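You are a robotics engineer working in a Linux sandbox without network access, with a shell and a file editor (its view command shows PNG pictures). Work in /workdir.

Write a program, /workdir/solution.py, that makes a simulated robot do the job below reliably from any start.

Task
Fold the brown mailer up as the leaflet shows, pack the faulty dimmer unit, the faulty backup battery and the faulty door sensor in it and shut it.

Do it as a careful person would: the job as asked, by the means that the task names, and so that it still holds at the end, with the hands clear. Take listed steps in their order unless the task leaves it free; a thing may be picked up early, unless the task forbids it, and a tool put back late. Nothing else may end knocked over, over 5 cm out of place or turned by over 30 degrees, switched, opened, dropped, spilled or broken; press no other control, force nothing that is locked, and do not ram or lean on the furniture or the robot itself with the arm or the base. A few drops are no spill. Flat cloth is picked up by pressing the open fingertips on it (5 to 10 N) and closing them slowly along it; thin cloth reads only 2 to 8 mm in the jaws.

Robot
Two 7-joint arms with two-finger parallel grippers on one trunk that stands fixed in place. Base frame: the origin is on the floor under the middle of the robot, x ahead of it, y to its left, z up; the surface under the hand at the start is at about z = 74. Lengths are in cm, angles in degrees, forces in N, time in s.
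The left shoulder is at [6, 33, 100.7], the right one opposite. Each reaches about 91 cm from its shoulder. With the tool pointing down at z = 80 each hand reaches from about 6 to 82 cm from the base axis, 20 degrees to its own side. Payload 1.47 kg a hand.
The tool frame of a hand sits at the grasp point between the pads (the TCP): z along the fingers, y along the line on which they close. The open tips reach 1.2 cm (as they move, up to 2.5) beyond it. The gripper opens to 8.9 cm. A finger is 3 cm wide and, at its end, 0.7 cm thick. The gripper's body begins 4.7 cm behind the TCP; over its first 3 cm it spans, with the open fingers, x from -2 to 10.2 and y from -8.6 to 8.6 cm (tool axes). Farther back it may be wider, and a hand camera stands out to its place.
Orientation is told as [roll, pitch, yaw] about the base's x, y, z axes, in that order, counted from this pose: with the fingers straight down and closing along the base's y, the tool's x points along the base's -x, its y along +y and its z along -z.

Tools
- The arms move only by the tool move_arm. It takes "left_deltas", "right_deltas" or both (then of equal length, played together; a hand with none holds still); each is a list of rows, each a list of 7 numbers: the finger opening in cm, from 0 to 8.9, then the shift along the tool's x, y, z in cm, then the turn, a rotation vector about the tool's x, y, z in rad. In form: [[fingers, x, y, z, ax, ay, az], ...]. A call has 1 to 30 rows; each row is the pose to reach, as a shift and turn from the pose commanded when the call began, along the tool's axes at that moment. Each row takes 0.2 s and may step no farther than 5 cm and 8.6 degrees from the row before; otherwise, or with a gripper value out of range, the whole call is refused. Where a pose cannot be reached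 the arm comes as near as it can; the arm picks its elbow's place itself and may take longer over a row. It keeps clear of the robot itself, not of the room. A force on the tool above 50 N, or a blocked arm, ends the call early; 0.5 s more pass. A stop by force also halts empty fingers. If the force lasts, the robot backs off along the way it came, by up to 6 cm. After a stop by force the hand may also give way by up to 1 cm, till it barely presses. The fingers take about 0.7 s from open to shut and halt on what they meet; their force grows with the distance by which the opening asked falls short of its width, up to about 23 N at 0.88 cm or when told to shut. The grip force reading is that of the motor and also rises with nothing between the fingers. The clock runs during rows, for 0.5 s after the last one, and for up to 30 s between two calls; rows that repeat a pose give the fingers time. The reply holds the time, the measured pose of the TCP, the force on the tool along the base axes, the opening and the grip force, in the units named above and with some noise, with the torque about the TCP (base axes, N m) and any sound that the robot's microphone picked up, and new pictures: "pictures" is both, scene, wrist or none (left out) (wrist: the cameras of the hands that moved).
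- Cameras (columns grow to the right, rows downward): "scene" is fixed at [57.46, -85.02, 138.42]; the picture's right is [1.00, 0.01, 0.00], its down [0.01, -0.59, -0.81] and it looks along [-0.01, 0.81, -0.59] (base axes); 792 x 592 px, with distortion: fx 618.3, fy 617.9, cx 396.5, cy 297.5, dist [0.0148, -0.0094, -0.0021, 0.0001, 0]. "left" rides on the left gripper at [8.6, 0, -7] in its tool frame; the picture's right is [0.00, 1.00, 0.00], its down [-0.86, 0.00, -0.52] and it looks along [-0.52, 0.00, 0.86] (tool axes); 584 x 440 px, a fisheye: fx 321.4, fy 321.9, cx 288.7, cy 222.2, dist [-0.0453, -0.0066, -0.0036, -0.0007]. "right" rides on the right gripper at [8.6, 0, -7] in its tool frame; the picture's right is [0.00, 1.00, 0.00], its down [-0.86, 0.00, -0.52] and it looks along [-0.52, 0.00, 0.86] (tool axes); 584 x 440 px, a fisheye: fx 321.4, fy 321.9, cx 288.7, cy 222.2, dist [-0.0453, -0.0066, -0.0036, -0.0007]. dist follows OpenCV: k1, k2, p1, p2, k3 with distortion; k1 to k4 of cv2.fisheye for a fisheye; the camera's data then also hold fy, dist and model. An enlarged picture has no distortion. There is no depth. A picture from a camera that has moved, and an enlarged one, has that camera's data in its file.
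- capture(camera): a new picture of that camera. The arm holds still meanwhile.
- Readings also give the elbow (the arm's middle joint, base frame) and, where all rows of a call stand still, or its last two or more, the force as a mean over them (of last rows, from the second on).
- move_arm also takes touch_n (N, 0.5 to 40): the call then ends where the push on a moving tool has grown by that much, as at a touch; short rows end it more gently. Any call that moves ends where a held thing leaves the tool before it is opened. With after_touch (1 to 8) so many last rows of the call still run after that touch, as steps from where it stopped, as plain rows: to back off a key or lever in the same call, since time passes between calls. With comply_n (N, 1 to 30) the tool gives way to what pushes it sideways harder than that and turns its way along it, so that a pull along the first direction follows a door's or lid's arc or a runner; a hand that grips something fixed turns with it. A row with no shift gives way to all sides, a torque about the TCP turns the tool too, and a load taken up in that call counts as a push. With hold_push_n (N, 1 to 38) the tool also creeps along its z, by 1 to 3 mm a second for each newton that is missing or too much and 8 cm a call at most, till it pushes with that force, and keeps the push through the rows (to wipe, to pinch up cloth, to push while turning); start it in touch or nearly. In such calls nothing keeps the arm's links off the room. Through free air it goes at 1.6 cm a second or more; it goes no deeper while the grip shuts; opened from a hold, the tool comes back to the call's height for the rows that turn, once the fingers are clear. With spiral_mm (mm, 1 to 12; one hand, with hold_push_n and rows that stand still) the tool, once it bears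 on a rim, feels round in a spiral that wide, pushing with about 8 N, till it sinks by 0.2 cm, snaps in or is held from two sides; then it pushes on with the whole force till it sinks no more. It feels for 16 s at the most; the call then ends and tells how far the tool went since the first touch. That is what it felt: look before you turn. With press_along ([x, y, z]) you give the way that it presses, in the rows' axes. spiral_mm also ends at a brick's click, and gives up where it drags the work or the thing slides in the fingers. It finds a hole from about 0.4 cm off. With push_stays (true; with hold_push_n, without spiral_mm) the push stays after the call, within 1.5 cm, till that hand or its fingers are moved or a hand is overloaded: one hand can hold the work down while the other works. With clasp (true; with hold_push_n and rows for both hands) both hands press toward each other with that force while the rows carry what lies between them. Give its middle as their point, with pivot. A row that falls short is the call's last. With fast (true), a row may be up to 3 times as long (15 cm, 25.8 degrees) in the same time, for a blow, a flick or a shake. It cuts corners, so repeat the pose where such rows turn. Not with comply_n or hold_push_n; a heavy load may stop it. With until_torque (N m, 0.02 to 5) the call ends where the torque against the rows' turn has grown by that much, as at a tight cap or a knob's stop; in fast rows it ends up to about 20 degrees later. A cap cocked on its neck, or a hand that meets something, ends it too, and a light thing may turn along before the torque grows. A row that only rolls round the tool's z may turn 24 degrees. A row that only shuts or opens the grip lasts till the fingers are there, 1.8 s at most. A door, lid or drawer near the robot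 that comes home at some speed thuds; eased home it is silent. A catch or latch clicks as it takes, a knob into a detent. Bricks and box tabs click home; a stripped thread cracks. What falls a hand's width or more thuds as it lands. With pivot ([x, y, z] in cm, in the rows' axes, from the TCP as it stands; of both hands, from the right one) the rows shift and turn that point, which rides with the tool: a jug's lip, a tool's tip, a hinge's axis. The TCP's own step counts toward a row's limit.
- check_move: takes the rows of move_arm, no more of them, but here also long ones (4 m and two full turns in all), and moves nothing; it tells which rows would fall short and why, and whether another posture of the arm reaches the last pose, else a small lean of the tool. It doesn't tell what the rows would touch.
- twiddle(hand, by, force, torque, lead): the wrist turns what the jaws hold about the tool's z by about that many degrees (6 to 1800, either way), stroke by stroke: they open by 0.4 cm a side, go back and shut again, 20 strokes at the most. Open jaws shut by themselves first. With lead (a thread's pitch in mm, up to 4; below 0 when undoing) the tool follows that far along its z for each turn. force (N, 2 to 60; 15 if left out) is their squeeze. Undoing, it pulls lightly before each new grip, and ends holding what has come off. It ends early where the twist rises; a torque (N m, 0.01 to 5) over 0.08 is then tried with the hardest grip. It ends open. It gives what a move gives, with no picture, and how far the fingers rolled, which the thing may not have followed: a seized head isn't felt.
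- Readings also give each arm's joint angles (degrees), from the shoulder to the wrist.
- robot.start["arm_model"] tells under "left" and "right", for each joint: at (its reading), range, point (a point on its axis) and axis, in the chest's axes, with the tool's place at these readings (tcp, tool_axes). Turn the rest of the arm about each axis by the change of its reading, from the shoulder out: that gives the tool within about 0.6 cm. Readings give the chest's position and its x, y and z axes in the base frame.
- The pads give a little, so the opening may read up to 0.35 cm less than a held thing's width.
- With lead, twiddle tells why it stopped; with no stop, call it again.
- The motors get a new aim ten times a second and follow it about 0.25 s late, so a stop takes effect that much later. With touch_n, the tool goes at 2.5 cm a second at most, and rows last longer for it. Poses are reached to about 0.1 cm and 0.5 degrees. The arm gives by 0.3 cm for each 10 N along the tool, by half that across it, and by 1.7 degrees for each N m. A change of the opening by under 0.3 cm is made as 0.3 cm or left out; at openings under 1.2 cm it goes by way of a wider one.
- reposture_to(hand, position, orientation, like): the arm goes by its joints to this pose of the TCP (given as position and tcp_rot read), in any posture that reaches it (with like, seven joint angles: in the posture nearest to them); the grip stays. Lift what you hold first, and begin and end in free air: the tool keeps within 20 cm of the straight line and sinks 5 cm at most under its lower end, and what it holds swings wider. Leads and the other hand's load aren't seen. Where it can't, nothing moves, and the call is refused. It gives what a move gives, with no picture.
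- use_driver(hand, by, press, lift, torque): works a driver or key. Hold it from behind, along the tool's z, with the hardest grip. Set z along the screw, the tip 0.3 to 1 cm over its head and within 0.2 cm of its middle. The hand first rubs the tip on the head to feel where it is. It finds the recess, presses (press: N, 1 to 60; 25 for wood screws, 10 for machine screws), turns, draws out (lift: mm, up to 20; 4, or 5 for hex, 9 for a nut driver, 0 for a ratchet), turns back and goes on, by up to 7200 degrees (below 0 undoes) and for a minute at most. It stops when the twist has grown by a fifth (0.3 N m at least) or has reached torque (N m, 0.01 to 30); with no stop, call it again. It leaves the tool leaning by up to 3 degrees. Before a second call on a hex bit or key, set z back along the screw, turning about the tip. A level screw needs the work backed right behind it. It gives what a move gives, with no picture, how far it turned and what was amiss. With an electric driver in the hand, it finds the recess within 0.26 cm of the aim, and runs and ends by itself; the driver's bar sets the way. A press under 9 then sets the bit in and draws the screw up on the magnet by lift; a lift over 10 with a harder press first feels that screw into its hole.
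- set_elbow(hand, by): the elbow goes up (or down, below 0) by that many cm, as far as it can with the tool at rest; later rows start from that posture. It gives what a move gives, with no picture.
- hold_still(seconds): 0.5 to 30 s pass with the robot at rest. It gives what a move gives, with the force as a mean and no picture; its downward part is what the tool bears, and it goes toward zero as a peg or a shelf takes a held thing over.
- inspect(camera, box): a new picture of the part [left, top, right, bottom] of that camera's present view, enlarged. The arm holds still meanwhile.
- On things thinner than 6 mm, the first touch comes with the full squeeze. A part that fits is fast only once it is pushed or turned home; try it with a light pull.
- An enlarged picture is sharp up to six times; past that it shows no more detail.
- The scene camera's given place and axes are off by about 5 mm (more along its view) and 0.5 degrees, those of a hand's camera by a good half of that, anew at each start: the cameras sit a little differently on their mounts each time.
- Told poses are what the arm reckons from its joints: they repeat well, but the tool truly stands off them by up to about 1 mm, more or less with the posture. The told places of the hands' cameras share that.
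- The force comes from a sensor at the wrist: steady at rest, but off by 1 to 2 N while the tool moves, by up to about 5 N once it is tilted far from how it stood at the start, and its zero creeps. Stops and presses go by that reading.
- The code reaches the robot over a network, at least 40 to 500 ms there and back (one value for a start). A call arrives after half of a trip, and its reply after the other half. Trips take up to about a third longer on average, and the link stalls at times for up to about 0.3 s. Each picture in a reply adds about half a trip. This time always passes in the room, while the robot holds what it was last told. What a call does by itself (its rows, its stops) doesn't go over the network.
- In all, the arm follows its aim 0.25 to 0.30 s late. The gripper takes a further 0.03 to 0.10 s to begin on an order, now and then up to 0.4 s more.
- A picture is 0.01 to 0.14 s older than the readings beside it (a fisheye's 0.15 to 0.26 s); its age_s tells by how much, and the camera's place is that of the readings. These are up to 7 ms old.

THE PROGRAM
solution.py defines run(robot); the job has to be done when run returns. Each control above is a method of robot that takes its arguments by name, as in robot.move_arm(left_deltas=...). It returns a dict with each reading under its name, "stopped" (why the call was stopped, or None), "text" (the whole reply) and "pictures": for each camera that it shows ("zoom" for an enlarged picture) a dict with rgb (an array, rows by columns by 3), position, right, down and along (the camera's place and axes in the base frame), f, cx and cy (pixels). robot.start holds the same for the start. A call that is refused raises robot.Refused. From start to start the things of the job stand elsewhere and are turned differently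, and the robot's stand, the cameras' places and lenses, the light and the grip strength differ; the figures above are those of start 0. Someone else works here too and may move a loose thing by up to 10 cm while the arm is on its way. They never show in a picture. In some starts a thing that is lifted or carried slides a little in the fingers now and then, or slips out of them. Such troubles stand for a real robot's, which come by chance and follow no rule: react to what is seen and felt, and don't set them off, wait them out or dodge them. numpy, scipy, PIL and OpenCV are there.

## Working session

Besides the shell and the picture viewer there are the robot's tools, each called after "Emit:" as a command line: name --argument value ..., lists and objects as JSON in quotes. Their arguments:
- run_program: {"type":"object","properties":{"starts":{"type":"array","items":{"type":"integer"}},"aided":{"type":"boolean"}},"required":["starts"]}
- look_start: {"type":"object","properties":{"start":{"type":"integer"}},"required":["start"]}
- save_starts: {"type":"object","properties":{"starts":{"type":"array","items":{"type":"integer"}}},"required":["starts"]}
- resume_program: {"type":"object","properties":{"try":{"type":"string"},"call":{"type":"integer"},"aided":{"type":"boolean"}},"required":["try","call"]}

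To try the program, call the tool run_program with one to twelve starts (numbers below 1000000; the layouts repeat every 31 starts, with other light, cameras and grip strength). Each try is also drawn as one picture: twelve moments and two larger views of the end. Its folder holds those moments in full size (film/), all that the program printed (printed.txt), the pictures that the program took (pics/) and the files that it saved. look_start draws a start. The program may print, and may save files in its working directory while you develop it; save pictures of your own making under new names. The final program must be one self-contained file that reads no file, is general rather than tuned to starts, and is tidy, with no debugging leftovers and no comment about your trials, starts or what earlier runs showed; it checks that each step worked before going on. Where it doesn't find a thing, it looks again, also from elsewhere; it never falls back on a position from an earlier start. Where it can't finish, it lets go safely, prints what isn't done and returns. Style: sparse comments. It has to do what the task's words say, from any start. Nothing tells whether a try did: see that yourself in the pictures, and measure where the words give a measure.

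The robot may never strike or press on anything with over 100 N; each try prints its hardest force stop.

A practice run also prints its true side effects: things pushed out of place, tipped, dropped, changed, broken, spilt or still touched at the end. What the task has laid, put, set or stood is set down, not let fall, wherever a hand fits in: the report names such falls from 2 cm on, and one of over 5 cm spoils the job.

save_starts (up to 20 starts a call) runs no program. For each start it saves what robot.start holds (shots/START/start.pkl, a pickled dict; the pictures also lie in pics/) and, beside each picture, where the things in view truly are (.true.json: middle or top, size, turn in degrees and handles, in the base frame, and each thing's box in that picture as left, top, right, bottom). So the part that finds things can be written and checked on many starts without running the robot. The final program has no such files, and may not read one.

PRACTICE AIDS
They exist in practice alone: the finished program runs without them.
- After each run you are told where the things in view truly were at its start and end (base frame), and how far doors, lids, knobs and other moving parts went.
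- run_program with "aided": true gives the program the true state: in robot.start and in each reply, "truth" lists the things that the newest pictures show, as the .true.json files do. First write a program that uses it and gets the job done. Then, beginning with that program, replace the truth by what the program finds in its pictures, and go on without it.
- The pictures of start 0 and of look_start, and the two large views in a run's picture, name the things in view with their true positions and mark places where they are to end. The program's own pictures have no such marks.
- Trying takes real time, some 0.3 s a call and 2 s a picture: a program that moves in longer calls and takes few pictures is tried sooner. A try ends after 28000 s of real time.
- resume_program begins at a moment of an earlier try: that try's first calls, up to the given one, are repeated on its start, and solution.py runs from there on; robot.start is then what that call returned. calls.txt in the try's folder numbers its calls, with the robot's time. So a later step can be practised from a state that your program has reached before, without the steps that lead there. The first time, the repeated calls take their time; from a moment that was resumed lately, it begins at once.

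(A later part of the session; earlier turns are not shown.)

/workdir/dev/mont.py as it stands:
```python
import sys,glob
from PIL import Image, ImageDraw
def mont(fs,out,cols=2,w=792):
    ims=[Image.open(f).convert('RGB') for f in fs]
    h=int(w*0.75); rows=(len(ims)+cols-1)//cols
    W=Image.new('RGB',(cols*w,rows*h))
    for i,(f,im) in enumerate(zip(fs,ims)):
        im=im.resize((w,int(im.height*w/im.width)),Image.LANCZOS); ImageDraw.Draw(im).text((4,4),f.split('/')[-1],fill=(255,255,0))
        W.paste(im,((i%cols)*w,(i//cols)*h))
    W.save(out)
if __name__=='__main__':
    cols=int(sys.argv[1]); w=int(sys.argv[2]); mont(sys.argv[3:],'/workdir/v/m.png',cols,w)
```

```bash
cd /workdir; cat runs/050_start12/log.txt | cut -c1-170 | awk '/DONE ears left/{p=1} p' | head -130
```

```text
DONE ears left 242 458.40
   look[246] 56.0,-0.4,-91 err -0.1,-0.1,0.1 back=84/85 0.79
   look[259] 56.0,-0.4,-91 err -0.1,-0.1,0.1 back=87/88 0.80
DONE nudge_back left 259 481.60
RETRY side_wall left it did not hold
     # 271 move_arm heard: click, click
   look[278] 55.9,-0.4,-91 err -0.2,-0.1,0.2 back=86/88 Lfe=94/90 Lbe=86/90 Lo=0/90 Lt=0/80 Li=0/99 0.64
[291] inward t=557 | L e0.3 2d F-0,5,5 w1.16 | R F-1,-5,-0 w0.27
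[294] inward t=562 | L e0.3 2d F-0,6,4 w1.24 | R e0.3 1d F-0,-6,-0 w0.27
[297] inward t=568 | L e0.3 2d F0,6,4 w1.33 | R e0.3 1d F0,-5,-1 w0.27
   look[305] 56.2,-0.3,-91 err -0.0,0.2,0.3 back=87/88 0.62
   shows Lo=45 Lt=45 Li=45 0.02 31179
   shows Lo=70 Lt=70 Li=70 0.06 18175
DONE side_wall left 305 576.80
RETRY side_wall right it did not hold
     # 318 move_arm heard: click, click
   look[324] 56.2,-0.2,-91 err -0.0,0.2,-0.2 back=87/89 Rfe=94/90 Rbe=87/89 Ro=0/90 Rt=0/80 Ri=0/99 0.49
[337] inward t=649 | L e0.3 0d F-0,4,6 w0.92 | R e0.3 2d F-2,-8,7 w1.16
[340] inward t=654 | L e0.3 0d F0,4,6 w0.92 | R e0.3 2d F-2,-8,7 w1.24
[343] inward t=660 | L e0.3 0d F0,4,6 w0.92 | R e0.4 2d F-2,-8,6 w1.33
   look[354] 56.1,-0.2,-92 err -0.2,-0.0,-0.6 back=88/90 lid=3/0 Li=100/96 0.68
   shows Ro=45 Rt=45 Ri=45 0.00 898
   shows Ro=70 Rt=70 Ri=70 0.0 39
DONE side_wall right 354 684.10
   battery[359] 63.8,43.1,-90 err -0.1,0.3,-0.4 1.00 1
[362] taken t=702 | L w4.61
   look[367] 56.2,-0.1,-92 err -0.1,0.1,-0.8 back=88/90 Li=100/96 0.57
   in hand [-0.09 -0.15] 0.14 -0.32 0.91
[369] set -0.05 t=716 | L w4.61 STOP  row 17 (l
   inside [{'x': np.float64(56.59340426040431), 'y': np.float64(-0.20508209198751), 'z': 0.3, 'yaw': np.float64(177.6345147696371), 'share': np.float64(0.782608695652174)
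   T battery {'x': 56.4, 'y': -0.4, 'z': 75.1, 'yaw': 178.0, 'tilt': 0}
   look[380] 56.1,-0.3,-92 err -0.2,-0.1,-0.6 back=88/90 Li=100/96 0.69
DONE pack battery 380 733.70
   sensor[385] 54.0,-43.0,89 err -0.1,-0.0,-0.5 0.95 1
[388] taken t=750 | R w4.20
   look[393] 56.2,-0.2,-91 err -0.1,-0.0,-0.3 back=89/90 Li=100/96 0.72
   in hand [-0.02  0.06] 0.04 -0.17 0.67
[395] set 0.05 t=762 | R w4.20 STOP  row 14 (r
   inside [None] 2.05
   T sensor {'x': 56.5, 'y': -0.3, 'z': 76.8, 'yaw': 179.0, 'tilt': 0}
   look[406] 56.1,-0.3,-92 err -0.2,-0.1,-0.6 back=88/90 Li=100/96 0.69
DONE pack sensor 406 778.90
   dimmer[411] 54.0,43.1,-90 err -0.0,0.2,-0.1 1.00 1
[414] taken t=795 | L w4.00
   look[419] 56.2,-0.1,-92 err -0.1,0.1,-0.8 back=88/90 Li=100/96 0.57
   in hand [-0.12 -0.23] 0.17 -0.27 1.00
[421] set 0.00 t=805 | L w4.00 STOP  row 11 (l
   inside [{'x': np.float64(56.93996587512803), 'y': np.float64(0.13238069218328502), 'z': 3.6, 'yaw': np.float64(230.6154861530229), 'share': np.float64(0.98076923076923
   T dimmer {'x': 56.8, 'y': -0.1, 'z': 78.5, 'yaw': -129.0, 'tilt': 0}
   look[432] 56.2,-0.2,-92 err -0.1,-0.0,0.2 back=88/90 Li=100/96 0.71
DONE pack dimmer 432 822.10
[437] side held t=840 | L w0.95
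   look[441] 56.2,-0.2,-92 err -0.1,0.1,-0.2 back=88/90 0.58
[445] tuck held t=853 | R w0.32
   look[453] 56.2,-0.2,-92 err -0.1,0.2,-0.0 back=87/90 lid=5/1 tuck=51/56 0.58
   shows tuck=0 0.00 932
DONE tuck right 453 866.80
   look[466] 56.2,-0.2,-92 err -0.1,0.2,-0.0 back=88/90 lid=3/-0 tuck=51/56 0.56
   shows Rw=0 0.00 425
   shows Rw=45 0.0030499056 87
DONE wing right 466 899.40
[471] side held t=916 | R w0.95
   look[478] 56.3,-0.3,-92 err -0.0,-0.1,0.3 back=89/90 Li=100/95 0.81
   look[491] 56.3,-0.2,-92 err 0.0,-0.0,0.5 back=90/90 Lt=80/84 Li=100/95 0.79
   shows Lw=0 0.00 504
   shows Lw=45 0.014742388 104
DONE wing left 491 960.40
   look[496] 56.0,-14.0,-90 err -0.0,-0.0,-0.2 back=91/90 Lt=80/84 Li=100/95 0.79
   look[504] 56.0,-14.0,-90 err -0.0,0.0,-0.5 back=90/90 Lt=80/84 Li=100/95 Rw=91/94 Ri=100/95 0.63
   T 66 57.40 124.00 93.50 94.10
[514] down t=1011 | R e0.3 1d F0,-1,5 w8.72
   T down 55.1,-14.0,-91 front=89 back=91 lid=92 tuck=88 Lfe=90 Lbe=90 Lw=94 Lo=90 Lt=84 Li=95 Rfe=90 Rbe=90 Rw=94 Ro=90 Rt=84 Ri=95
   look[522] 55.0,-13.9,-91 err -0.1,0.1,0.1 back=91/91 lid=85/92 Lt=80/84 Li=100/95 Rw=91/94 Rt=80/84 Ri=100/95 0.62
   shows lid=0 tuck=55 0.00 9897
   shows lid=30 tuck=55 0.00 8980
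   shows lid=55 tuck=55 0.00 8258
   shows lid=72 tuck=90 0.00 1269
DONE shut right 522 1019.20
```

```bash
cd /workdir; for s in 0 1 12 3 13 14 20; do d=runs/050_start$s; n=$(grep 'DONE nudge_back' $d/log.txt | awk '{print $4}'); echo == $d $n; awk -v n=$n '$1>=n+7 && $1<=n+17' $d/full.txt | sed -E 's/ q[-0-9,]*//g' | cut -c1-150; grep -E "^     # ($((n+10))|$((n+11))|$((n+12))|$((n+13))|$((n+14))|$((n+15))) " $d/log.txt; done
```

```text
== runs/050_start0 260
267 469s move l | 52.1,7.5,80.6 r-30,0,1 F0,1,1 w8.89 | 48.5,-5.8,80.3 r-0,-20,90 F-0,-1,1 w0.27
268 471s move l | 52.1,8.1,78.8 r-15,0,1 F-1,-1,1 w4.37 | 48.5,-5.7,80.3 r-0,-20,90 F0,2,1 w0.30
269 472s move l | 52.1,8.3,78.8 r-10,0,1 F-1,-2,1 w3.50 | 48.5,-5.7,80.3 r-0,-20,90 F1,2,1 w0.30
270 474s move l | 52.1,7.6,78.5 r-0,0,0 F-0,-1,3 w2.62 | 48.4,-5.8,80.3 r-0,-20,90 F-0,1,1 w0.30
271 475s move l | 52.2,8.0,78.6 r-0,-0,1 F-1,-2,5 w2.13 | 48.5,-5.7,80.3 r-0,-20,90 F1,2,0 w0.30
272 478s move l | 52.1,8.2,86.3 r0,0,1 F-0,0,-0 w4.37 | 48.5,-5.7,80.3 r-0,-20,90 F0,0,1 w0.27
273 481s move l | 52.0,34.0,99.1 r0,0,1 F0,-0,-0 w8.89 | 48.4,-5.8,80.3 r0,-20,90 F-0,0,2 w0.30
274 486s repo l | 52.0,33.9,99.0 r-0,-15,-90 F0,-0,0 w8.89 | 48.5,-5.8,80.3 r-0,-20,90 F0,0,2 w0.27
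275 487s move r | 52.0,34.0,99.0 r-0,-15,-90 F0,-0,-0 w8.89 | 48.5,-5.8,80.3 r-0,-20,90 F0,0,2 w0.27
276 489s hold  | 52.0,34.0,99.0 r-0,-15,-90 F0,-0,-0 w8.89 | 48.5,-5.8,80.3 r-0,-20,90 F0,0,2 w0.27
== runs/050_start1 250
257 476s move l | 52.2,7.5,80.6 r-30,0,0 F-1,0,1 w8.87 | 48.4,-5.8,80.2 r-0,-20,90 F-0,0,0 w0.27
258 478s move l | 52.2,8.1,78.8 r-15,-0,-0 F-1,-1,2 w4.40 | 48.4,-5.8,80.2 r-0,-20,90 F-1,1,1 w0.32
259 479s move l | 52.2,8.2,78.8 r-10,0,-0 F-1,-1,1 w3.49 | 48.4,-5.8,80.2 r-0,-20,90 F0,2,0 w0.32
260 481s move l | 52.2,7.7,78.4 r-0,0,-0 F-1,-1,2 w2.64 | 48.4,-5.8,80.2 r-0,-20,90 F0,0,-0 w0.32
261 482s move l | 52.2,8.1,78.5 r-1,-0,-0 F-1,-2,4 w2.12 | 48.4,-5.8,80.2 r-0,-20,90 F-1,2,1 w0.27
262 486s move l | 52.3,8.2,86.3 r0,0,-0 F0,-0,1 w4.35 | 48.4,-5.8,80.2 r-0,-20,90 F0,0,0 w0.27
263 488s move l | 52.0,34.1,99.0 r-0,0,0 F-0,0,0 w8.87 | 48.4,-5.8,80.2 r-0,-20,90 F0,0,0 w0.27
264 493s repo l | 52.0,34.0,99.0 r0,-15,-90 F-1,-0,-0 w8.87 | 48.4,-5.8,80.2 r-0,-20,90 F-0,1,0 w0.27
265 495s move r | 52.0,34.0,99.0 r0,-15,-90 F-1,-0,0 w8.87 | 48.4,-5.8,80.2 r-0,-20,90 F-1,0,2 w0.27
266 496s hold  | 52.0,34.0,99.0 r0,-15,-90 F-1,-0,0 w8.87 | 48.5,-5.9,80.2 r-0,-20,90 F-0,-0,1 w0.27
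== runs/050_start12 259
266 504s move l | 54.6,7.3,80.5 r-30,0,-1 F1,0,1 w8.87 | 50.6,-5.8,80.3 r-0,-20,89 F-0,-1,0 w0.27
267 506s move l | 54.6,7.9,78.7 r-15,0,-1 F-0,-1,1 w4.35 | 50.6,-5.7,80.3 r-0,-20,89 F-0,1,-0 w0.27
268 507s move l | 54.7,8.1,78.6 r-10,-0,-1 F-0,-1,1 w3.49 | 50.6,-5.8,80.3 r-0,-20,89 F0,2,-0 w0.27
269 509s move l | 54.6,7.4,78.3 r-0,-0,-1 F-0,-1,3 w2.72 | 50.6,-5.8,80.3 r-0,-20,89 F0,-0,-1 w0.27
270 510s move l | 54.6,7.8,78.4 r-0,-0,-1 F-2,1,6 w2.01 | 50.6,-5.8,80.2 r-0,-20,89 F1,-1,-2 w0.27
271 514s move l | 54.6,7.8,86.1 r0,-0,-1 F0,0,-0 w4.23 | 50.5,-5.8,80.3 r0,-20,89 F-1,-0,1 w0.27
272 516s move l | 52.0,34.1,98.9 r0,-0,-1 F1,0,-0 w8.87 | 50.5,-5.8,80.3 r0,-20,89 F-0,0,0 w0.27
273 522s repo l | 52.0,34.0,99.0 r-0,-15,-90 F1,0,0 w8.87 | 50.5,-5.8,80.3 r0,-20,89 F-1,-1,0 w0.27
274 523s move r | 52.0,34.0,99.0 r0,-15,-90 F0,0,0 w8.87 | 50.5,-5.8,80.3 r0,-20,89 F-1,-0,0 w0.27
275 524s hold  | 52.0,34.0,99.0 r0,-15,-90 F0,0,-0 w8.87 | 50.5,-5.8,80.3 r0,-20,89 F-1,-0,0 w0.27
     # 271 move_arm heard: click, click
== runs/050_start3 271
278 501s move l | 52.6,7.5,80.6 r-30,0,-0 F0,0,1 w8.88 | 48.6,-5.8,80.0 r-0,-20,89 F0,-1,0 w0.28
279 503s move l | 52.6,8.2,78.7 r-15,0,-0 F-0,-2,2 w4.32 | 48.6,-5.8,80.0 r-0,-20,89 F0,2,1 w0.28
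280 504s move l | 52.6,8.3,78.7 r-10,0,-1 F-0,-2,1 w3.52 | 48.6,-5.8,80.0 r-0,-20,89 F0,2,0 w0.32
281 506s move l | 52.6,7.6,78.4 r-0,0,-1 F-0,-4,2 w2.68 | 48.6,-5.7,80.0 r-0,-20,89 F-0,2,0 w0.28
282 507s move l | 52.7,8.2,78.5 r0,0,-1 F-2,2,7 w0.96 | 48.7,-5.9,79.9 r-0,-20,89 F0,-2,-1 w0.32
283 510s move l | 52.6,8.4,78.4 r0,0,-1 F-1,-1,5 w0.92 | 48.6,-5.8,80.0 r-0,-20,89 F0,1,0 w0.32
284 511s move l | 52.7,8.2,78.4 r4,0,-1 F-3,3,9 w1.16 | 48.6,-5.9,79.9 r-0,-20,89 F1,-2,-2 w0.28
285 512s move l | 52.7,8.3,78.3 r0,0,-1 F-0,-1,8 w0.96 | 48.7,-5.8,80.0 r-0,-20,89 F0,-3,0 w0.28
286 515s move r | 52.7,8.3,78.3 r0,0,-1 F-0,-2,8 w0.92 | 48.6,-8.5,87.5 r-0,-20,89 F-0,0,0 w4.00
287 517s move r | 52.7,8.3,78.3 r0,0,-0 F1,-2,7 w0.92 | 52.0,-34.0,99.0 r0,-20,89 F0,-0,0 w8.88
288 518s repo r | 52.7,8.3,78.3 r0,0,-0 F-0,-2,8 w0.92 | 52.0,-34.0,99.0 r-0,-15,90 F0,0,0 w8.88
     # 284 move_arm heard: click, click
== runs/050_start13 250
257 459s move l | 54.5,7.5,80.7 r-30,0,-0 F-0,-0,1 w8.88 | 50.7,-5.8,80.0 r0,-20,90 F-0,-1,0 w0.29
258 461s move l | 54.5,8.1,78.8 r-15,0,-0 F0,-1,0 w4.40 | 50.7,-5.8,80.0 r-0,-20,90 F0,2,-0 w0.29
259 462s move l | 54.6,8.3,78.8 r-10,0,-0 F-0,-2,1 w3.47 | 50.7,-5.8,80.0 r-0,-20,90 F0,2,0 w0.29
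260 463s move l | 54.6,7.7,78.5 r-0,-0,-0 F0,-2,2 w2.69 | 50.7,-5.8,80.0 r-0,-20,90 F0,0,-1 w0.29
261 465s move l | 54.7,8.3,78.5 r0,-0,-0 F0,3,6 w0.96 | 50.8,-6.0,80.0 r-0,-20,90 F-0,-2,-1 w0.32
262 467s move l | 54.6,8.5,78.4 r-0,-0,-0 F-0,1,4 w0.91 | 50.7,-5.9,80.0 r-0,-20,90 F-0,-1,0 w0.32
263 469s move l | 54.7,8.3,78.4 r4,-0,-0 F-1,4,7 w1.15 | 50.8,-6.0,79.9 r-0,-20,90 F1,-3,-2 w0.29
264 470s move l | 54.7,8.4,78.3 r0,-0,-0 F0,0,7 w0.91 | 50.8,-5.9,80.0 r-0,-20,90 F0,-2,0 w0.29
265 472s move r | 54.6,8.4,78.3 r0,-0,-0 F-1,-0,8 w0.91 | 50.7,-8.5,87.5 r0,-20,90 F-0,0,0 w4.00
266 475s move r | 54.6,8.4,78.3 r0,-0,-0 F-2,-0,7 w0.91 | 52.0,-34.0,99.0 r0,-20,90 F-0,-0,0 w8.88
267 477s repo r | 54.6,8.4,78.3 r0,-0,-0 F-2,0,7 w0.91 | 52.0,-34.0,99.0 r0,-15,90 F-0,0,0 w8.88
     # 263 move_arm heard: click, click
== runs/050_start14 273
280 462s move l | 52.3,7.5,80.5 r-30,0,-1 F0,1,1 w8.88 | 48.5,-5.7,80.0 r-0,-20,90 F0,-1,0 w0.28
281 464s move l | 52.3,8.2,78.7 r-15,0,-1 F0,-1,1 w4.39 | 48.5,-5.7,80.0 r-0,-20,90 F0,1,-0 w0.28
282 465s move l | 52.3,8.4,78.7 r-10,0,-1 F0,-1,1 w3.45 | 48.5,-5.7,80.0 r-0,-20,90 F0,1,0 w0.28
283 466s move l | 52.3,7.7,78.3 r-0,0,-0 F0,-2,2 w2.69 | 48.5,-5.7,80.0 r-0,-20,90 F-0,1,-1 w0.28
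284 468s move l | 52.4,8.3,78.4 r0,0,-0 F1,2,4 w0.92 | 48.6,-5.8,80.0 r-0,-20,90 F0,-2,-0 w0.28
285 470s move l | 52.4,8.5,78.3 r-0,0,-0 F-0,-1,2 w0.92 | 48.5,-5.7,80.0 r-0,-20,90 F1,0,0 w0.28
286 471s move l | 52.4,8.3,78.2 r4,0,-0 F0,2,7 w1.15 | 48.5,-5.8,80.0 r-0,-20,90 F0,-3,-2 w0.28
287 472s move l | 52.4,8.5,78.2 r0,0,-1 F-0,0,6 w0.92 | 48.6,-5.7,80.0 r-0,-20,90 F1,-0,-1 w0.32
288 475s move r | 52.4,8.5,78.2 r0,0,-1 F-0,0,6 w0.92 | 48.5,-8.4,87.5 r0,-20,90 F-0,-1,0 w4.00
289 478s move r | 52.4,8.5,78.2 r0,0,-0 F-1,0,6 w0.92 | 52.0,-33.9,99.0 r0,-20,90 F-0,-1,0 w8.88
290 479s repo r | 52.4,8.5,78.2 r0,0,-0 F0,0,6 w0.92 | 52.0,-34.0,99.0 r0,-15,90 F0,-1,-0 w8.88
     # 286 move_arm heard: click, click
== runs/050_start20 250
257 442s move l | 52.5,7.4,80.7 r-30,0,0 F-1,1,2 w8.88 | 48.6,-5.8,80.0 r-0,-20,90 F1,-0,0 w0.27
258 444s move l | 52.5,8.1,78.9 r-15,-0,-0 F-1,-1,1 w4.32 | 48.7,-5.8,80.0 r-0,-20,90 F2,2,1 w0.27
259 445s move l | 52.5,8.2,78.9 r-10,-0,-0 F-1,-1,-0 w3.48 | 48.6,-5.8,80.0 r-0,-20,90 F1,2,1 w0.27
260 446s move l | 52.5,7.6,78.5 r-0,-0,-0 F-1,-3,2 w2.65 | 48.6,-5.8,80.0 r-0,-20,90 F0,2,1 w0.32
261 447s move l | 52.6,8.2,78.5 r-0,-0,-0 F-0,3,5 w0.92 | 48.7,-5.9,80.0 r-0,-20,90 F1,-2,-0 w0.32
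262 450s move l | 52.5,8.4,78.5 r-0,-0,0 F-2,1,5 w0.92 | 48.6,-5.8,80.1 r-0,-21,90 F1,1,2 w0.32
263 451s move l | 52.6,8.2,78.4 r4,-0,-0 F-2,4,8 w1.16 | 48.6,-5.9,80.0 r-0,-21,90 F2,-2,-2 w0.27
264 452s move l | 52.5,8.3,78.4 r-0,-0,-0 F-2,1,8 w0.97 | 48.6,-5.8,80.1 r-0,-20,90 F1,-1,0 w0.27
265 455s move r | 52.5,8.3,78.4 r-0,-0,-0 F-1,-1,8 w0.92 | 48.6,-8.6,87.6 r0,-20,90 F1,-0,0 w4.00
266 457s move r | 52.5,8.3,78.4 r-0,-0,-0 F-1,-1,7 w0.92 | 51.9,-34.0,98.9 r0,-20,90 F1,0,0 w8.83
267 458s repo r | 52.5,8.3,78.4 r-0,-0,-0 F-2,-1,8 w0.92 | 52.0,-34.0,99.0 r0,-15,90 F1,-0,-0 w8.83
     # 263 move_arm heard: click, click
```

```bash
cd /workdir; cat runs/050_start38/log.txt | cut -c1-200 | head -90; cat /tmp/plan.py; cat dev/tools.py
```

```text
survey 0.92 scene:-0.03,0.93,-0.31,0.22,-0.08,-0.25 left:-0.14,-0.58,-0.05,-0.15,-0.11,-0.15 right:0.30,-0.09,0.07,-0.47,0.36,-0.37
edge [ 5.01831462e+01 -2.95778739e-03]
   survey[16] 69.8,0.1,62 err -0.0,0.0,0.5 0.92
   battery[16] 70.9,26.2,-73 err 0.1,0.1,-0.1 1.00 7
   sensor[16] 60.0,-30.4,107 err 0.1,0.0,0.1 1.00 7
   dimmer[16] 62.9,37.4,4 err -0.1,0.0,0.1 1.00 3
   dimmer[23] 63.0,37.4,4 err 0.0,-0.0,0.0 1.00 1
[26] taken t=44 | L w4.00
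[28] put t=48 | L w4.00
   dimmer[32] 59.2,42.9,-90 err -0.0,-0.1,0.4 1.00 1
   sensor[39] 60.0,-30.4,107 err 0.1,0.0,-0.1 1.00 1
[42] taken t=71 | R w4.19
[44] put t=75 | R w4.19 STOP  row 3 (ri
   sensor[48] 59.2,-43.1,90 err 0.1,-0.1,-0.2 1.00 2
   battery[55] 70.8,26.1,-73 err -0.0,-0.0,-0.1 1.00 1
[58] taken t=102 | L e0.8 1d F-1,0,10 w1.84
   battery[61] 76.5,30.4,-76 err -0.0,-0.0,0.5 1.00 1
   battery[66] 76.4,30.3,-76 err -0.1,-0.1,0.5 1.00 1
[69] taken t=118 | L w4.61
[71] put t=121 | L w4.61
   battery[75] 69.2,43.0,-90 err -0.1,-0.0,-0.0 1.00 1
   look[81] 69.8,0.1,62 err 0.0,0.0,0.5 0.85
   battery[81] 69.3,43.1,-90 err -0.0,0.1,0.4 0.88 1
   sensor[81] 59.2,-43.2,89 err 0.1,-0.2,-0.5 0.80 3
   dimmer[81] 59.2,43.0,-90 err 0.0,-0.0,-0.5 1.00 1
slide {'left': (7.95, 24.3), 'right': (-13.7, -7.35)} [(array([69.3, -4.4]), 62), (array([66., -7.]), -8)]
   look[88] 69.8,0.1,62 err -0.0,-0.0,0.5 0.90
[91] caged t=147 | L w8.87 | R e0.4 0d F0,-2,5 w8.87
[93] slid t=156 | L w8.93 | R F-1,-2,3 w8.87
   look[103] 65.3,-6.3,-4 err 0.1,0.0,0.3 0.83
   battery[103] 69.3,43.0,-90 err -0.0,0.0,-0.5 0.83 1
   sensor[103] 59.2,-43.3,90 err 0.1,-0.3,0.2 0.95 2
   dimmer[103] 59.2,42.9,-90 err -0.0,-0.1,-0.4 1.00 1
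slide {'left': (7.95, 24.3), 'right': (-13.7, -7.35)} [(array([65.5, -7. ]), -4), (array([65.9, -7. ]), -8)]
   look[110] 65.3,-6.3,-4 err 0.1,-0.0,0.3 0.85
[113] caged t=187 | L w8.87 | R e0.3 0d F-2,-2,4 w8.87
[114] slid t=188 | L w8.93 | R e0.3 0d F-2,-2,5 w8.93
   look[124] 65.6,-6.7,-4 err 0.1,0.0,0.6 0.84
   battery[124] 69.3,43.0,-90 err 0.0,0.0,0.1 0.91 1
   sensor[124] 59.2,-43.2,90 err 0.1,-0.2,-0.5 0.80 2
   dimmer[124] 59.2,43.0,-91 err 0.0,-0.0,-0.5 1.00 1
slide {'left': (7.95, 24.3), 'right': (-13.7, -7.35)} [(array([65.6, -7. ]), -4), (array([66. , -6.9]), -8)]
   look[131] 65.6,-6.7,-4 err 0.1,0.0,0.6 0.86
[134] caged t=225 | L e0.3 1d F0,2,4 w8.87 | R F-1,-2,4 w8.87
[135] slid t=226 | L w8.93 | R F-0,-2,3 w8.87
   look[145] 65.6,-6.5,-5 err 0.1,-0.0,-0.2 0.84
   battery[145] 69.3,43.0,-90 err -0.0,0.0,0.1 0.85 1
   sensor[145] 59.2,-43.3,90 err 0.1,-0.3,-0.4 0.95 2
   dimmer[145] 59.2,42.9,-90 err -0.0,-0.1,-0.5 1.00 1
slide {'left': (7.95, 24.3), 'right': (-13.7, -7.35)} [(array([65.7, -7. ]), -5), (array([66.1, -6.9]), -9)]
   look[152] 65.5,-6.6,-5 err 0.0,-0.1,-0.1 0.86
[155] caged t=263 | L F-0,1,3 w8.87 | R e0.3 1d F-2,-3,6 w8.87
[156] slid t=264 | L w8.93 | R F-1,-2,4 w8.93
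   look[166] 65.6,-6.5,-5 err 0.1,-0.0,-0.2 0.84
   battery[166] 69.3,43.1,-90 err -0.0,0.1,0.1 0.94 1
   sensor[166] 59.2,-43.2,90 err 0.1,-0.2,-0.4 0.80 3
   dimmer[166] 59.2,43.0,-90 err -0.0,-0.0,-0.5 1.00 1
slide {'left': (7.95, 24.3), 'right': (-13.7, -7.35)} [(array([65.7, -7. ]), -5), (array([66.1, -6.9]), -9)]
   look[173] 65.6,-6.5,-5 err 0.1,-0.0,-0.2 0.86
[176] caged t=300 | L F1,0,3 w8.87 | R F-0,-1,3 w8.87
[177] slid t=301 | L w8.93 | R F-0,-2,3 w8.93
   look[187] 65.7,-6.4,-5 err 0.1,-0.0,0.6 0.83
   battery[187] 69.3,43.0,-90 err -0.0,0.0,-0.4 0.85 1
   sensor[187] 59.2,-43.2,89 err 0.1,-0.2,-0.9 0.80 3
   dimmer[187] 59.2,42.9,-91 err 0.0,-0.1,-0.5 1.00 1
slide {'left': (7.95, 24.3), 'right': (-13.7, -7.35)} [(array([65.7, -7. ]), -5), (array([66.1, -6.9]), -9)]
   look[194] 65.6,-6.4,-5 err 0.0,-0.0,0.6 0.85
[197] caged t=337 | L F1,1,3 w8.87 | R e0.3 0d F-1,-1,3 w8.87
[198] slid t=338 | L w8.93 | R e0.3 0d w8.93
   look[208] 65.8,-6.6,-6 err 0.2,-0.0,-0.1 0.84
   battery[208] 69.3,43.0,-90 err 0.0,0.0,-0.0 0.97 1
   sensor[208] 59.2,-43.3,90 err 0.1,-0.3,0.1 0.95 2
   dimmer[208] 59.2,43.0,-90 err 0.0,-0.0,-0.5 1.00 1
slide {'left': (7.95, 24.3), 'right': (-13.7, -7.35)} [(array([65.8, -7. ]), -6), (array([66.2, -6.9]), -10)]
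   look[215] 65.7,-6.6,-6 err 0.1,-0.0,-0.1 0.86
[218] caged t=374 | L e0.4 0d F1,1,4 w8.87 | R F-0,-2,3 w8.87
[219] slid t=376 | L w8.93 | R F-1,-1,3 w8.93
   look[229] 65.8,-6.5,-7 err 0.1,0.0,0.5 0.84
   battery[229] 69.3,43.1,-90 err -0.0,0.1,-0.2 0.91 1
   sensor[229] 59.2,-43.3,90 err 0.1,-0.3,-0.3 0.95 2
   dimmer[229] 59.2,43.0,-91 err -0.0,-0.0,-0.5 0.96 1
slide {'left': (7.95, 24.3), 'right': (-13.7, -7.35)} [(array([65.8, -7. ]), -7), (array([66.2, -6.9]), -11)]
   look[236] 65.7,-6.5,-7 err 0.0,0.0,0.5 0.87
[239] caged t=410 | L F0,2,4 w8.87 | R F-3,-2,8 w8.87
[240] slid t=412 | L w8.93 | R e0.3 1d F-2,-3,6 w8.93
   look[250] 65.8,-6.6,-7 err 0.1,0.0,0.2 0.84
   battery[250] 69.3,43.0,-91 err 0.0,0.0,-0.5 0.82 1
   sensor[250] 59.2,-43.2,90 err 0.1,-0.2,-0.4 0.80 3
   dimmer[250] 59.2,42.9,-90 err 0.0,-0.1,-0.5 0.96 1
slide {'left': (-13.7, 7.35), 'right': (13.7, -7.35)} [(array([64.3, -7. ]), -7), (array([59.9, -2. ]), -90)]
edges={7:50,12:45,13:45,18:45}
for n in range(31):
    b=things(n)['brown mailer']; F=Frame(b['centre'][0],b['centre'][1],b['yaw']); goal=Frame(edges.get(n,40)+7.2,0,-90)
    out=[]
    for k in range(7):
        if abs(wrap(goal.yaw-F.yaw))<1.5 and abs((F.o-goal.o)@goal.V)<0.4: break
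        c,way=plan_slide(F,goal)
        if not way: out.append('NONE'); break
        out.append(f"{max(v for u,v in c.values()):.0f}:{way[-1].yaw-F.yaw:.0f}@{way[0].at(0,5,0)[0]-goal.o[0]+7.2:.0f}")
        F=way[-1]
    print(n,round(wrap(-90-b['yaw'])),*out, end=' | ')
for e,x in ((50,68),(45,66),(40,66),(40,56)):
  bad=[]
  for yaw in range(0,360,6):
    G=Frame(0,0,yaw); F=Frame(x-5*G.V[0],-5*G.V[1],yaw); goal=Frame(e+7.2,0,-90)
    for k in range(8):
        if abs(wrap(goal.yaw-F.yaw))<1.5 and abs((F.o-goal.o)@goal.V)<0.4: break
        c,way=plan_slide(F,goal)
        if not way: k=9; break
        F=way[-1]
    bad.append(k)
  print('\n',e,x,''.join(map(str,bad)))


import sys, json, glob, time, pickle
np.set_printoptions(precision=2, suppress=True, linewidth=170)


def load(png):
    p = json.load(open(png[:-4] + '.json'))
    for k in ('position', 'right', 'down', 'along'):
        p[k] = np.array(p[k], float)
    p['rgb'] = cv2.imread(png)[:, :, ::-1].copy()
    return p


def things(n):
    T = {}
    for f in glob.glob(f'/workdir/shots/{n}/pics/*.true.json'):
        j = json.load(open(f)); j = j if isinstance(j, list) else j.get('things', j.get('truth'))
        for t in j:
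            T[t['name']] = t
    return T


def start_views(n, mounts):
    return [View(c, load(f'/workdir/shots/{n}/pics/000_{c}.png'), mounts) for c in ('scene', 'left', 'right')]


def pic_view(f, mounts):
    n = f.split('_')[-1][:-4]
    return View(n, load(f), mounts)


def draw(v, thing, state, window=0.4, k=1.0, crop=True):
    im = np.clip(v.lens['rgb'][:, :, ::-1] * 1.25, 0, 255).astype(np.uint8)
    im = cv2.resize(im, None, fx=k, fy=k, interpolation=cv2.INTER_CUBIC)
    q = lambda p: (int(round((p[0] + 0.5) * k - 0.5)), int(round((p[1] + 0.5) * k - 0.5)))
    o = v.outline(thing, state)
    for p in o[2]:
        cv2.circle(im, q(p), 1, (255, 0, 0), -1)
    for p in v.edges(thing, state, window)[0][2]:
        cv2.circle(im, q(p), 1, (0, 0, 255), -1)
    return im


def sheet(ims, cols, w, out='/workdir/v/a.png'):
    ims = [cv2.resize(i, (w, int(w * 0.75)), interpolation=cv2.INTER_AREA) for i in ims]
    ims += [ims[0] * 0] * (-len(ims) % cols)
    cv2.imwrite(out, np.vstack([np.hstack(ims[i:i + cols]) for i in range(0, len(ims), cols)]))



def looks(run):
    d = glob.glob(f'/workdir/runs/{run}*')[0]
    fs = {c: sorted(glob.glob(f'{d}/pics/*_{c}.png'), key=lambda f: int(f.split('/')[-1].split('_')[0])) for c in CAMERAS}
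    off = {c: int(bool(fs[c]) and fs[c][0].split('/')[-1].startswith('000')) for c in CAMERAS}
    for k in pickle.load(open(d + '/kept.pkl', 'rb')):
        k['files'] = [fs[c][k['count'][c] - 1 + off[c]] for c in CAMERAS]
        yield k


def views_of(k):
    return [pic_view(f, k['mounts']) for f in k['files']]
```

```bash
cd /workdir; for s in 0 1 3 12 13 14 20; do echo == $s; awk '/PLACED/{print; exit} {print}' runs/050_start$s/log.txt | grep -E "^slide|look|PLACED|caged|slid |edge|#" | sed -E 's/array\(//g; s/np.float64//g' | cut -c1-170; done
```

```text
== 0
edge [4.02434666e+01 8.43952559e-04]
   look[79] 59.6,-13.0,-7 err 0.2,0.0,-0.2 0.88
slide {'left': (-13.7, 7.35), 'right': (13.7, -7.35)} [([54.3, -7. ]), 353), ([49.9, -2. ]), 270)]
   look[86] 59.6,-13.0,-7 err 0.2,-0.0,-0.2 0.88
[89] caged t=142 | L e0.3 1d F-2,3,6 w8.89 | R w8.89
[91] slid t=153 | L F-2,1,4 w8.93 | R F2,-2,4 w8.89
   look[101] 50.0,-1.9,-89 err 0.1,-0.0,0.3 0.86
slide {'left': (-18, 6.9), 'right': (18, 6.9)} [([47.1, -1.9]), -90), ([47.1, -1.9]), -90)]
   look[108] 50.0,-2.0,-89 err 0.1,-0.1,0.4 0.83
[111] caged t=182 | L w8.89 | R e0.3 0d w8.89
[112] slid t=183 | L w8.89 | R F2,0,3 w8.89
   look[122] 47.6,-1.9,-90 err 0.1,0.0,-0.0 0.86
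PLACED 122 196.60
== 1
edge [4.01262857e+01 2.33951069e-04]
   look[68] 59.6,-0.3,-141 err 0.2,0.0,-0.1 0.78
slide {'right': (13.7, 7.35), 'left': (-13.7, -7.35)} [([51.7,  1.9]), 219), ([49.8, -2. ]), 270)]
   look[75] 59.5,-0.3,-141 err 0.1,-0.0,-0.0 0.88
[78] caged t=132 | L w8.87 | R w8.87
[80] slid t=140 | L F1,2,4 w8.87 | R F-2,-0,4 w8.87
   look[90] 50.4,-1.9,-92 err 0.0,0.0,0.5 0.86
slide {'left': (-18, 6.9), 'right': (18, 6.9)} [([47. , -1.9]), -90), ([47. , -1.9]), -90)]
   look[97] 50.5,-1.9,-91 err 0.1,-0.0,0.5 0.82
[100] caged t=171 | L w8.87 | R e0.3 0d F1,-1,3 w8.87
[101] slid t=173 | L F1,1,3 w8.87 | R F2,0,4 w8.93
   look[111] 47.4,-2.0,-90 err 0.0,-0.0,0.0 0.86
PLACED 111 186.10
== 3
edge [ 4.01875131e+01 -3.29744524e-03]
     # 57 move_arm stopped in row 12 (right hand): the held thing left the tool; the commanded pose is now the measured one
   look[67] 60.9,-7.5,48 err 0.1,-0.0,-0.1 0.71
slide {'left': (7.95, 24.3), 'right': (-13.7, -7.35)} [([58.6, -5.4]), 48), ([56.9, -6.2]), -33)]
   look[74] 60.9,-7.5,48 err 0.1,-0.0,-0.1 0.78
[77] caged t=129 | L w8.88 | R e0.3 0d F-0,-2,4 w8.88
[79] slid t=140 | L w8.88 | R F-3,-3,5 w9.00
   look[89] 57.0,-5.6,-28 err 0.1,-0.1,0.5 0.65
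slide {'left': (-13.7, 7.35), 'right': (13.7, -7.35)} [([52.5, -6.4]), -28), ([49.9, -2. ]), -90)]
   look[96] 57.0,-5.6,-29 err 0.1,-0.1,0.5 0.75
[99] caged t=172 | L e0.3 0d F-1,2,4 w8.88 | R F-0,-2,3 w8.88
[101] slid t=181 | L F-1,-0,3 w8.88 | R e0.3 1d F2,-2,5 w8.88
   look[111] 50.5,-2.1,-87 err 0.1,-0.1,0.1 0.71
slide {'left': (-18, 6.9), 'right': (18, 6.9)} [([47. , -2.1]), -90), ([47. , -2.1]), -90)]
   look[118] 50.4,-2.1,-87 err 0.0,-0.1,0.2 0.78
[121] caged t=210 | L w8.88 | R e0.3 1d w8.88
[122] slid t=212 | L F2,-0,3 w8.88 | R F2,-0,3 w8.92
   look[132] 47.5,-2.0,-90 err 0.1,-0.1,0.4 0.72
PLACED 132 226.70
== 12
edge [4.49827204e+01 1.88879786e-03]
   look[78] 59.3,6.1,-55 err -0.1,0.0,-0.2 0.76
slide {'left': (-13.7, 7.35), 'right': (13.7, -7.35)} [([55.6, -4.9]), 305), ([54.7, -2. ]), 270)]
   look[85] 59.3,6.1,-55 err -0.1,0.0,-0.2 0.86
[88] caged t=151 | L F0,2,4 w8.87 | R e0.3 0d w8.87
[89] slid t=158 | L F-2,3,6 w8.87 | R F-2,-4,2 w8.87
   look[99] 55.3,-2.0,-89 err -0.0,0.1,0.3 0.81
slide {'left': (-18, 6.9), 'right': (18, 6.9)} [([51.8, -2. ]), -90), ([51.8, -2. ]), -90)]
   look[106] 55.3,-2.0,-89 err -0.0,0.1,0.4 0.86
[109] caged t=191 | L e0.3 1d F2,1,3 w8.87 | R w8.87
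[110] slid t=193 | L F3,1,4 w8.93 | R F1,-0,3 w8.87
   look[120] 52.2,-2.0,-90 err -0.0,0.1,-0.1 0.85
PLACED 120 208.30
== 13
edge [ 4.51431600e+01 -3.33142493e-03]
     # 27 move_arm stopped in row 8 (left hand): the held thing left the tool; the commanded pose is now the measured one
   look[67] 52.3,3.8,-90 err 0.0,-0.1,-0.2 0.81
slide {'right': (13.7, 7.35), 'left': (-13.7, -7.35)} [([54.8, -2. ]), 270), ([54.8, -2. ]), 270)]
   look[74] 52.4,3.8,-90 err 0.1,-0.1,-0.2 0.86
[77] caged t=127 | L w8.88 | R w8.88
[78] slid t=129 | L w8.88 | R F-1,0,3 w8.93
   look[88] 54.8,-1.7,-89 err 0.0,-0.0,-0.2 0.77
slide {'left': (-18, 6.9), 'right': (18, 6.9)} [([52. , -1.7]), -90), ([52. , -1.7]), -90)]
   look[95] 54.9,-1.7,-89 err 0.1,-0.0,-0.1 0.88
[98] caged t=162 | L w8.88 | R w8.88
[99] slid t=163 | L F1,1,3 w8.88 | R w8.88
   look[109] 52.3,-1.7,-90 err 0.0,-0.1,0.2 0.78
PLACED 109 178.30
== 14
edge [4.00539197e+01 1.41870140e-03]
   look[68] 63.5,7.1,108 err -0.0,0.0,-0.2 0.89
slide {'right': (-7.95, 24.3), 'left': (13.7, -7.35)} [([62. , -0.5]), 108), ([56.8,  2.4]), 208)]
   look[75] 63.5,7.1,108 err -0.0,0.0,-0.2 0.89
[78] caged t=115 | L F1,1,3 w8.88 | R F-1,-2,3 w8.88
[80] slid t=128 | L w8.88 | R w8.88
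   look[90] 56.3,1.5,-156 err -0.1,-0.0,-0.3 0.85
slide {'right': (13.7, 7.35), 'left': (-13.7, -7.35)} [([52.7,  2.6]), -156), ([49.8, -2. ]), -90)]
   look[97] 56.3,1.5,-156 err -0.1,-0.0,-0.3 0.87
[100] caged t=157 | L w8.88 | R e0.3 1d F-2,-4,7 w8.92
[102] slid t=166 | L F2,2,4 w8.88 | R F-3,-2,5 w8.97
   look[112] 50.2,-2.0,-92 err -0.1,0.0,0.3 0.90
slide {'left': (-18, 6.9), 'right': (18, 6.9)} [([46.9, -2. ]), -90), ([46.9, -2. ]), -90)]
   look[119] 50.3,-2.0,-92 err -0.0,0.0,0.3 0.88
[122] caged t=192 | L w8.88 | R w8.88
[123] slid t=194 | L F2,0,3 w8.88 | R w8.88
   look[133] 47.1,-2.0,-90 err -0.1,-0.0,-0.4 0.92
PLACED 133 206.20
== 20
edge [4.00207419e+01 4.11271715e-03]
   look[68] 58.7,-12.3,-68 err -0.1,0.0,-0.5 0.94
slide {'right': (13.7, 7.35), 'left': (-13.7, -7.35)} [([53.2, -3.9]), 292), ([49.7, -2. ]), 270)]
   look[75] 58.8,-12.3,-67 err -0.0,0.0,-0.5 0.88
[78] caged t=120 | L F-1,0,3 w8.88 | R w8.88
[79] slid t=125 | L w8.88 | R F2,-0,4 w8.91
   look[89] 49.7,-2.1,-89 err -0.1,0.2,-0.3 0.93
slide {'left': (-18, 6.9), 'right': (18, 6.9)} [([46.9, -2.1]), -90), ([46.9, -2.1]), -90)]
   look[96] 49.8,-2.2,-89 err -0.0,0.1,-0.3 0.75
[99] caged t=155 | L w8.88 | R w8.88
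[100] slid t=157 | L w8.88 | R F1,-0,3 w8.88
   look[110] 47.1,-2.0,-91 err -0.0,0.2,-0.6 0.93
PLACED 110 170.20
```

```bash
cd /workdir; cat runs/050_start38/printed.txt | cut -c1-400; ls runs/050_start38; awk '$1>=49 && $1<=70' runs/050_start38/full.txt | cut -d'|' -f1,2 | cut -c1-150
```

```text
Stopped: the blank could not be laid at the edge. Not done: raise back, overfold back, raise front, ears right, ears left, nudge back left, side wall left, side wall right, pack battery, pack sensor, pack dimmer, tuck right, wing right, wing left, shut right
calls.txt
film
film.png
full.txt
kept.pkl
log.txt
pics
printed.txt
solution.py
states.pkl
49 81s move r | 52.0,34.0,99.0 r0,-15,-90 F0,0,0 w8.87 q-18,-1,10,115,16,69,75 
50 85s repo r | 52.0,34.0,99.0 r0,-15,-90 F0,0,0 w8.87 q-18,-1,10,115,16,69,75 
51 86s move l | 52.0,34.0,99.0 r0,-15,-90 F-0,0,-0 w7.60 q-18,-1,10,115,16,69,75 
52 90s repo l | 52.0,34.0,99.0 r0,0,107 F-0,-0,0 w7.60 q-11,-3,10,116,1,66,-75 
53 92s move l | 70.9,26.2,84.5 r0,-0,106 F-0,0,0 w7.60 q-0,44,9,75,-8,62,-64 
54 93s hold  | 70.9,26.2,84.5 r0,-0,107 F0,0,0 w7.60 q-0,44,9,75,-7,62,-64 
56 94s move l | 70.8,26.1,79.2 r0,-0,107 F-0,0,-0 w7.60 q-0,47,9,77,-8,56,-63 
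57 96s move l | 71.1,26.2,77.2 r-1,-0,107 F1,0,6 w7.72 q0,49,9,78,-9,53,-63 
58 102s move l | 71.1,26.1,77.4 r-1,-0,107 F-1,0,10 w1.84 q0,49,9,78,-8,53,-62 
59 105s move l | 70.8,26.0,84.5 r-0,-0,107 F-0,0,0 w7.63 q-0,43,10,76,-8,62,-63 
60 106s hold  | 70.8,26.1,84.6 r-0,-0,107 F-1,0,0 w7.63 q-0,43,10,76,-8,62,-63 
62 109s move l | 52.0,34.0,99.0 r-0,-0,107 F-0,-0,0 w7.63 q-12,-3,10,116,0,66,-75 
63 110s repo l | 52.0,34.0,99.0 r0,0,105 F-1,-0,0 w7.63 q-12,-3,10,116,1,67,-77 
64 112s move l | 76.5,30.2,84.6 r-0,0,104 F-0,0,-0 w7.63 q-2,59,8,47,-8,74,-71 
65 113s hold  | 76.5,30.3,84.7 r-0,0,104 F-0,-0,0 w7.63 q-2,59,8,48,-8,74,-71 
67 114s move l | 76.5,30.3,79.3 r-0,0,104 F-0,0,0 w7.63 q-2,62,8,52,-8,67,-70 
68 116s move l | 76.4,30.3,76.7 r-0,0,104 F-0,0,0 w7.63 q-2,64,8,52,-8,64,-70 
69 118s move l | 76.4,30.3,76.7 r-0,0,104 F-0,-0,0 w4.61 q-2,64,8,52,-8,64,-70 
70 120s move l | 69.2,43.0,77.7 r-0,0,90 F-0,0,-1 w4.61 q-17,46,11,82,-10,52,-93 
```

```bash
cd /workdir; ls runs/050_start38/pics | grep png | sed -n 14,30p | tr '\n' ' '; sed -n 52,62p runs/050_start38/calls.txt | cut -c1-220; ls runs/050_start38/film
```

```text
048_right.png 058_right.png 059_scene.png 068_left.png 075_left.png 081_left.png 091_left.png 092_scene.png 097_scene.png 098_left.png 099_right.png 105_scene.png 106_left.png 107_right.png 122_scene.png 123_left.png 124_right.png 52 89.6 s reposture_to
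53 91.8 s move_arm
54 92.8 s hold_still
55 92.9 s capture
56 94.2 s move_arm
57 96.0 s move_arm
58 102.2 s move_arm
59 105.4 s move_arm
60 106.5 s hold_still
61 106.6 s capture
62 108.9 s move_arm
00_0s.png
01_37s.png
02_70s.png
03_123s.png
04_154s.png
05_205s.png
06_257s.png
07_319s.png
08_391s.png
09_429s.png
10_469s.png
11_502s.png
```

```bash
cd /workdir; python3 dev/mont.py 2 584 runs/050_start38/pics/068_left.png runs/050_start38/pics/075_left.png
```

```text
(no output)
```

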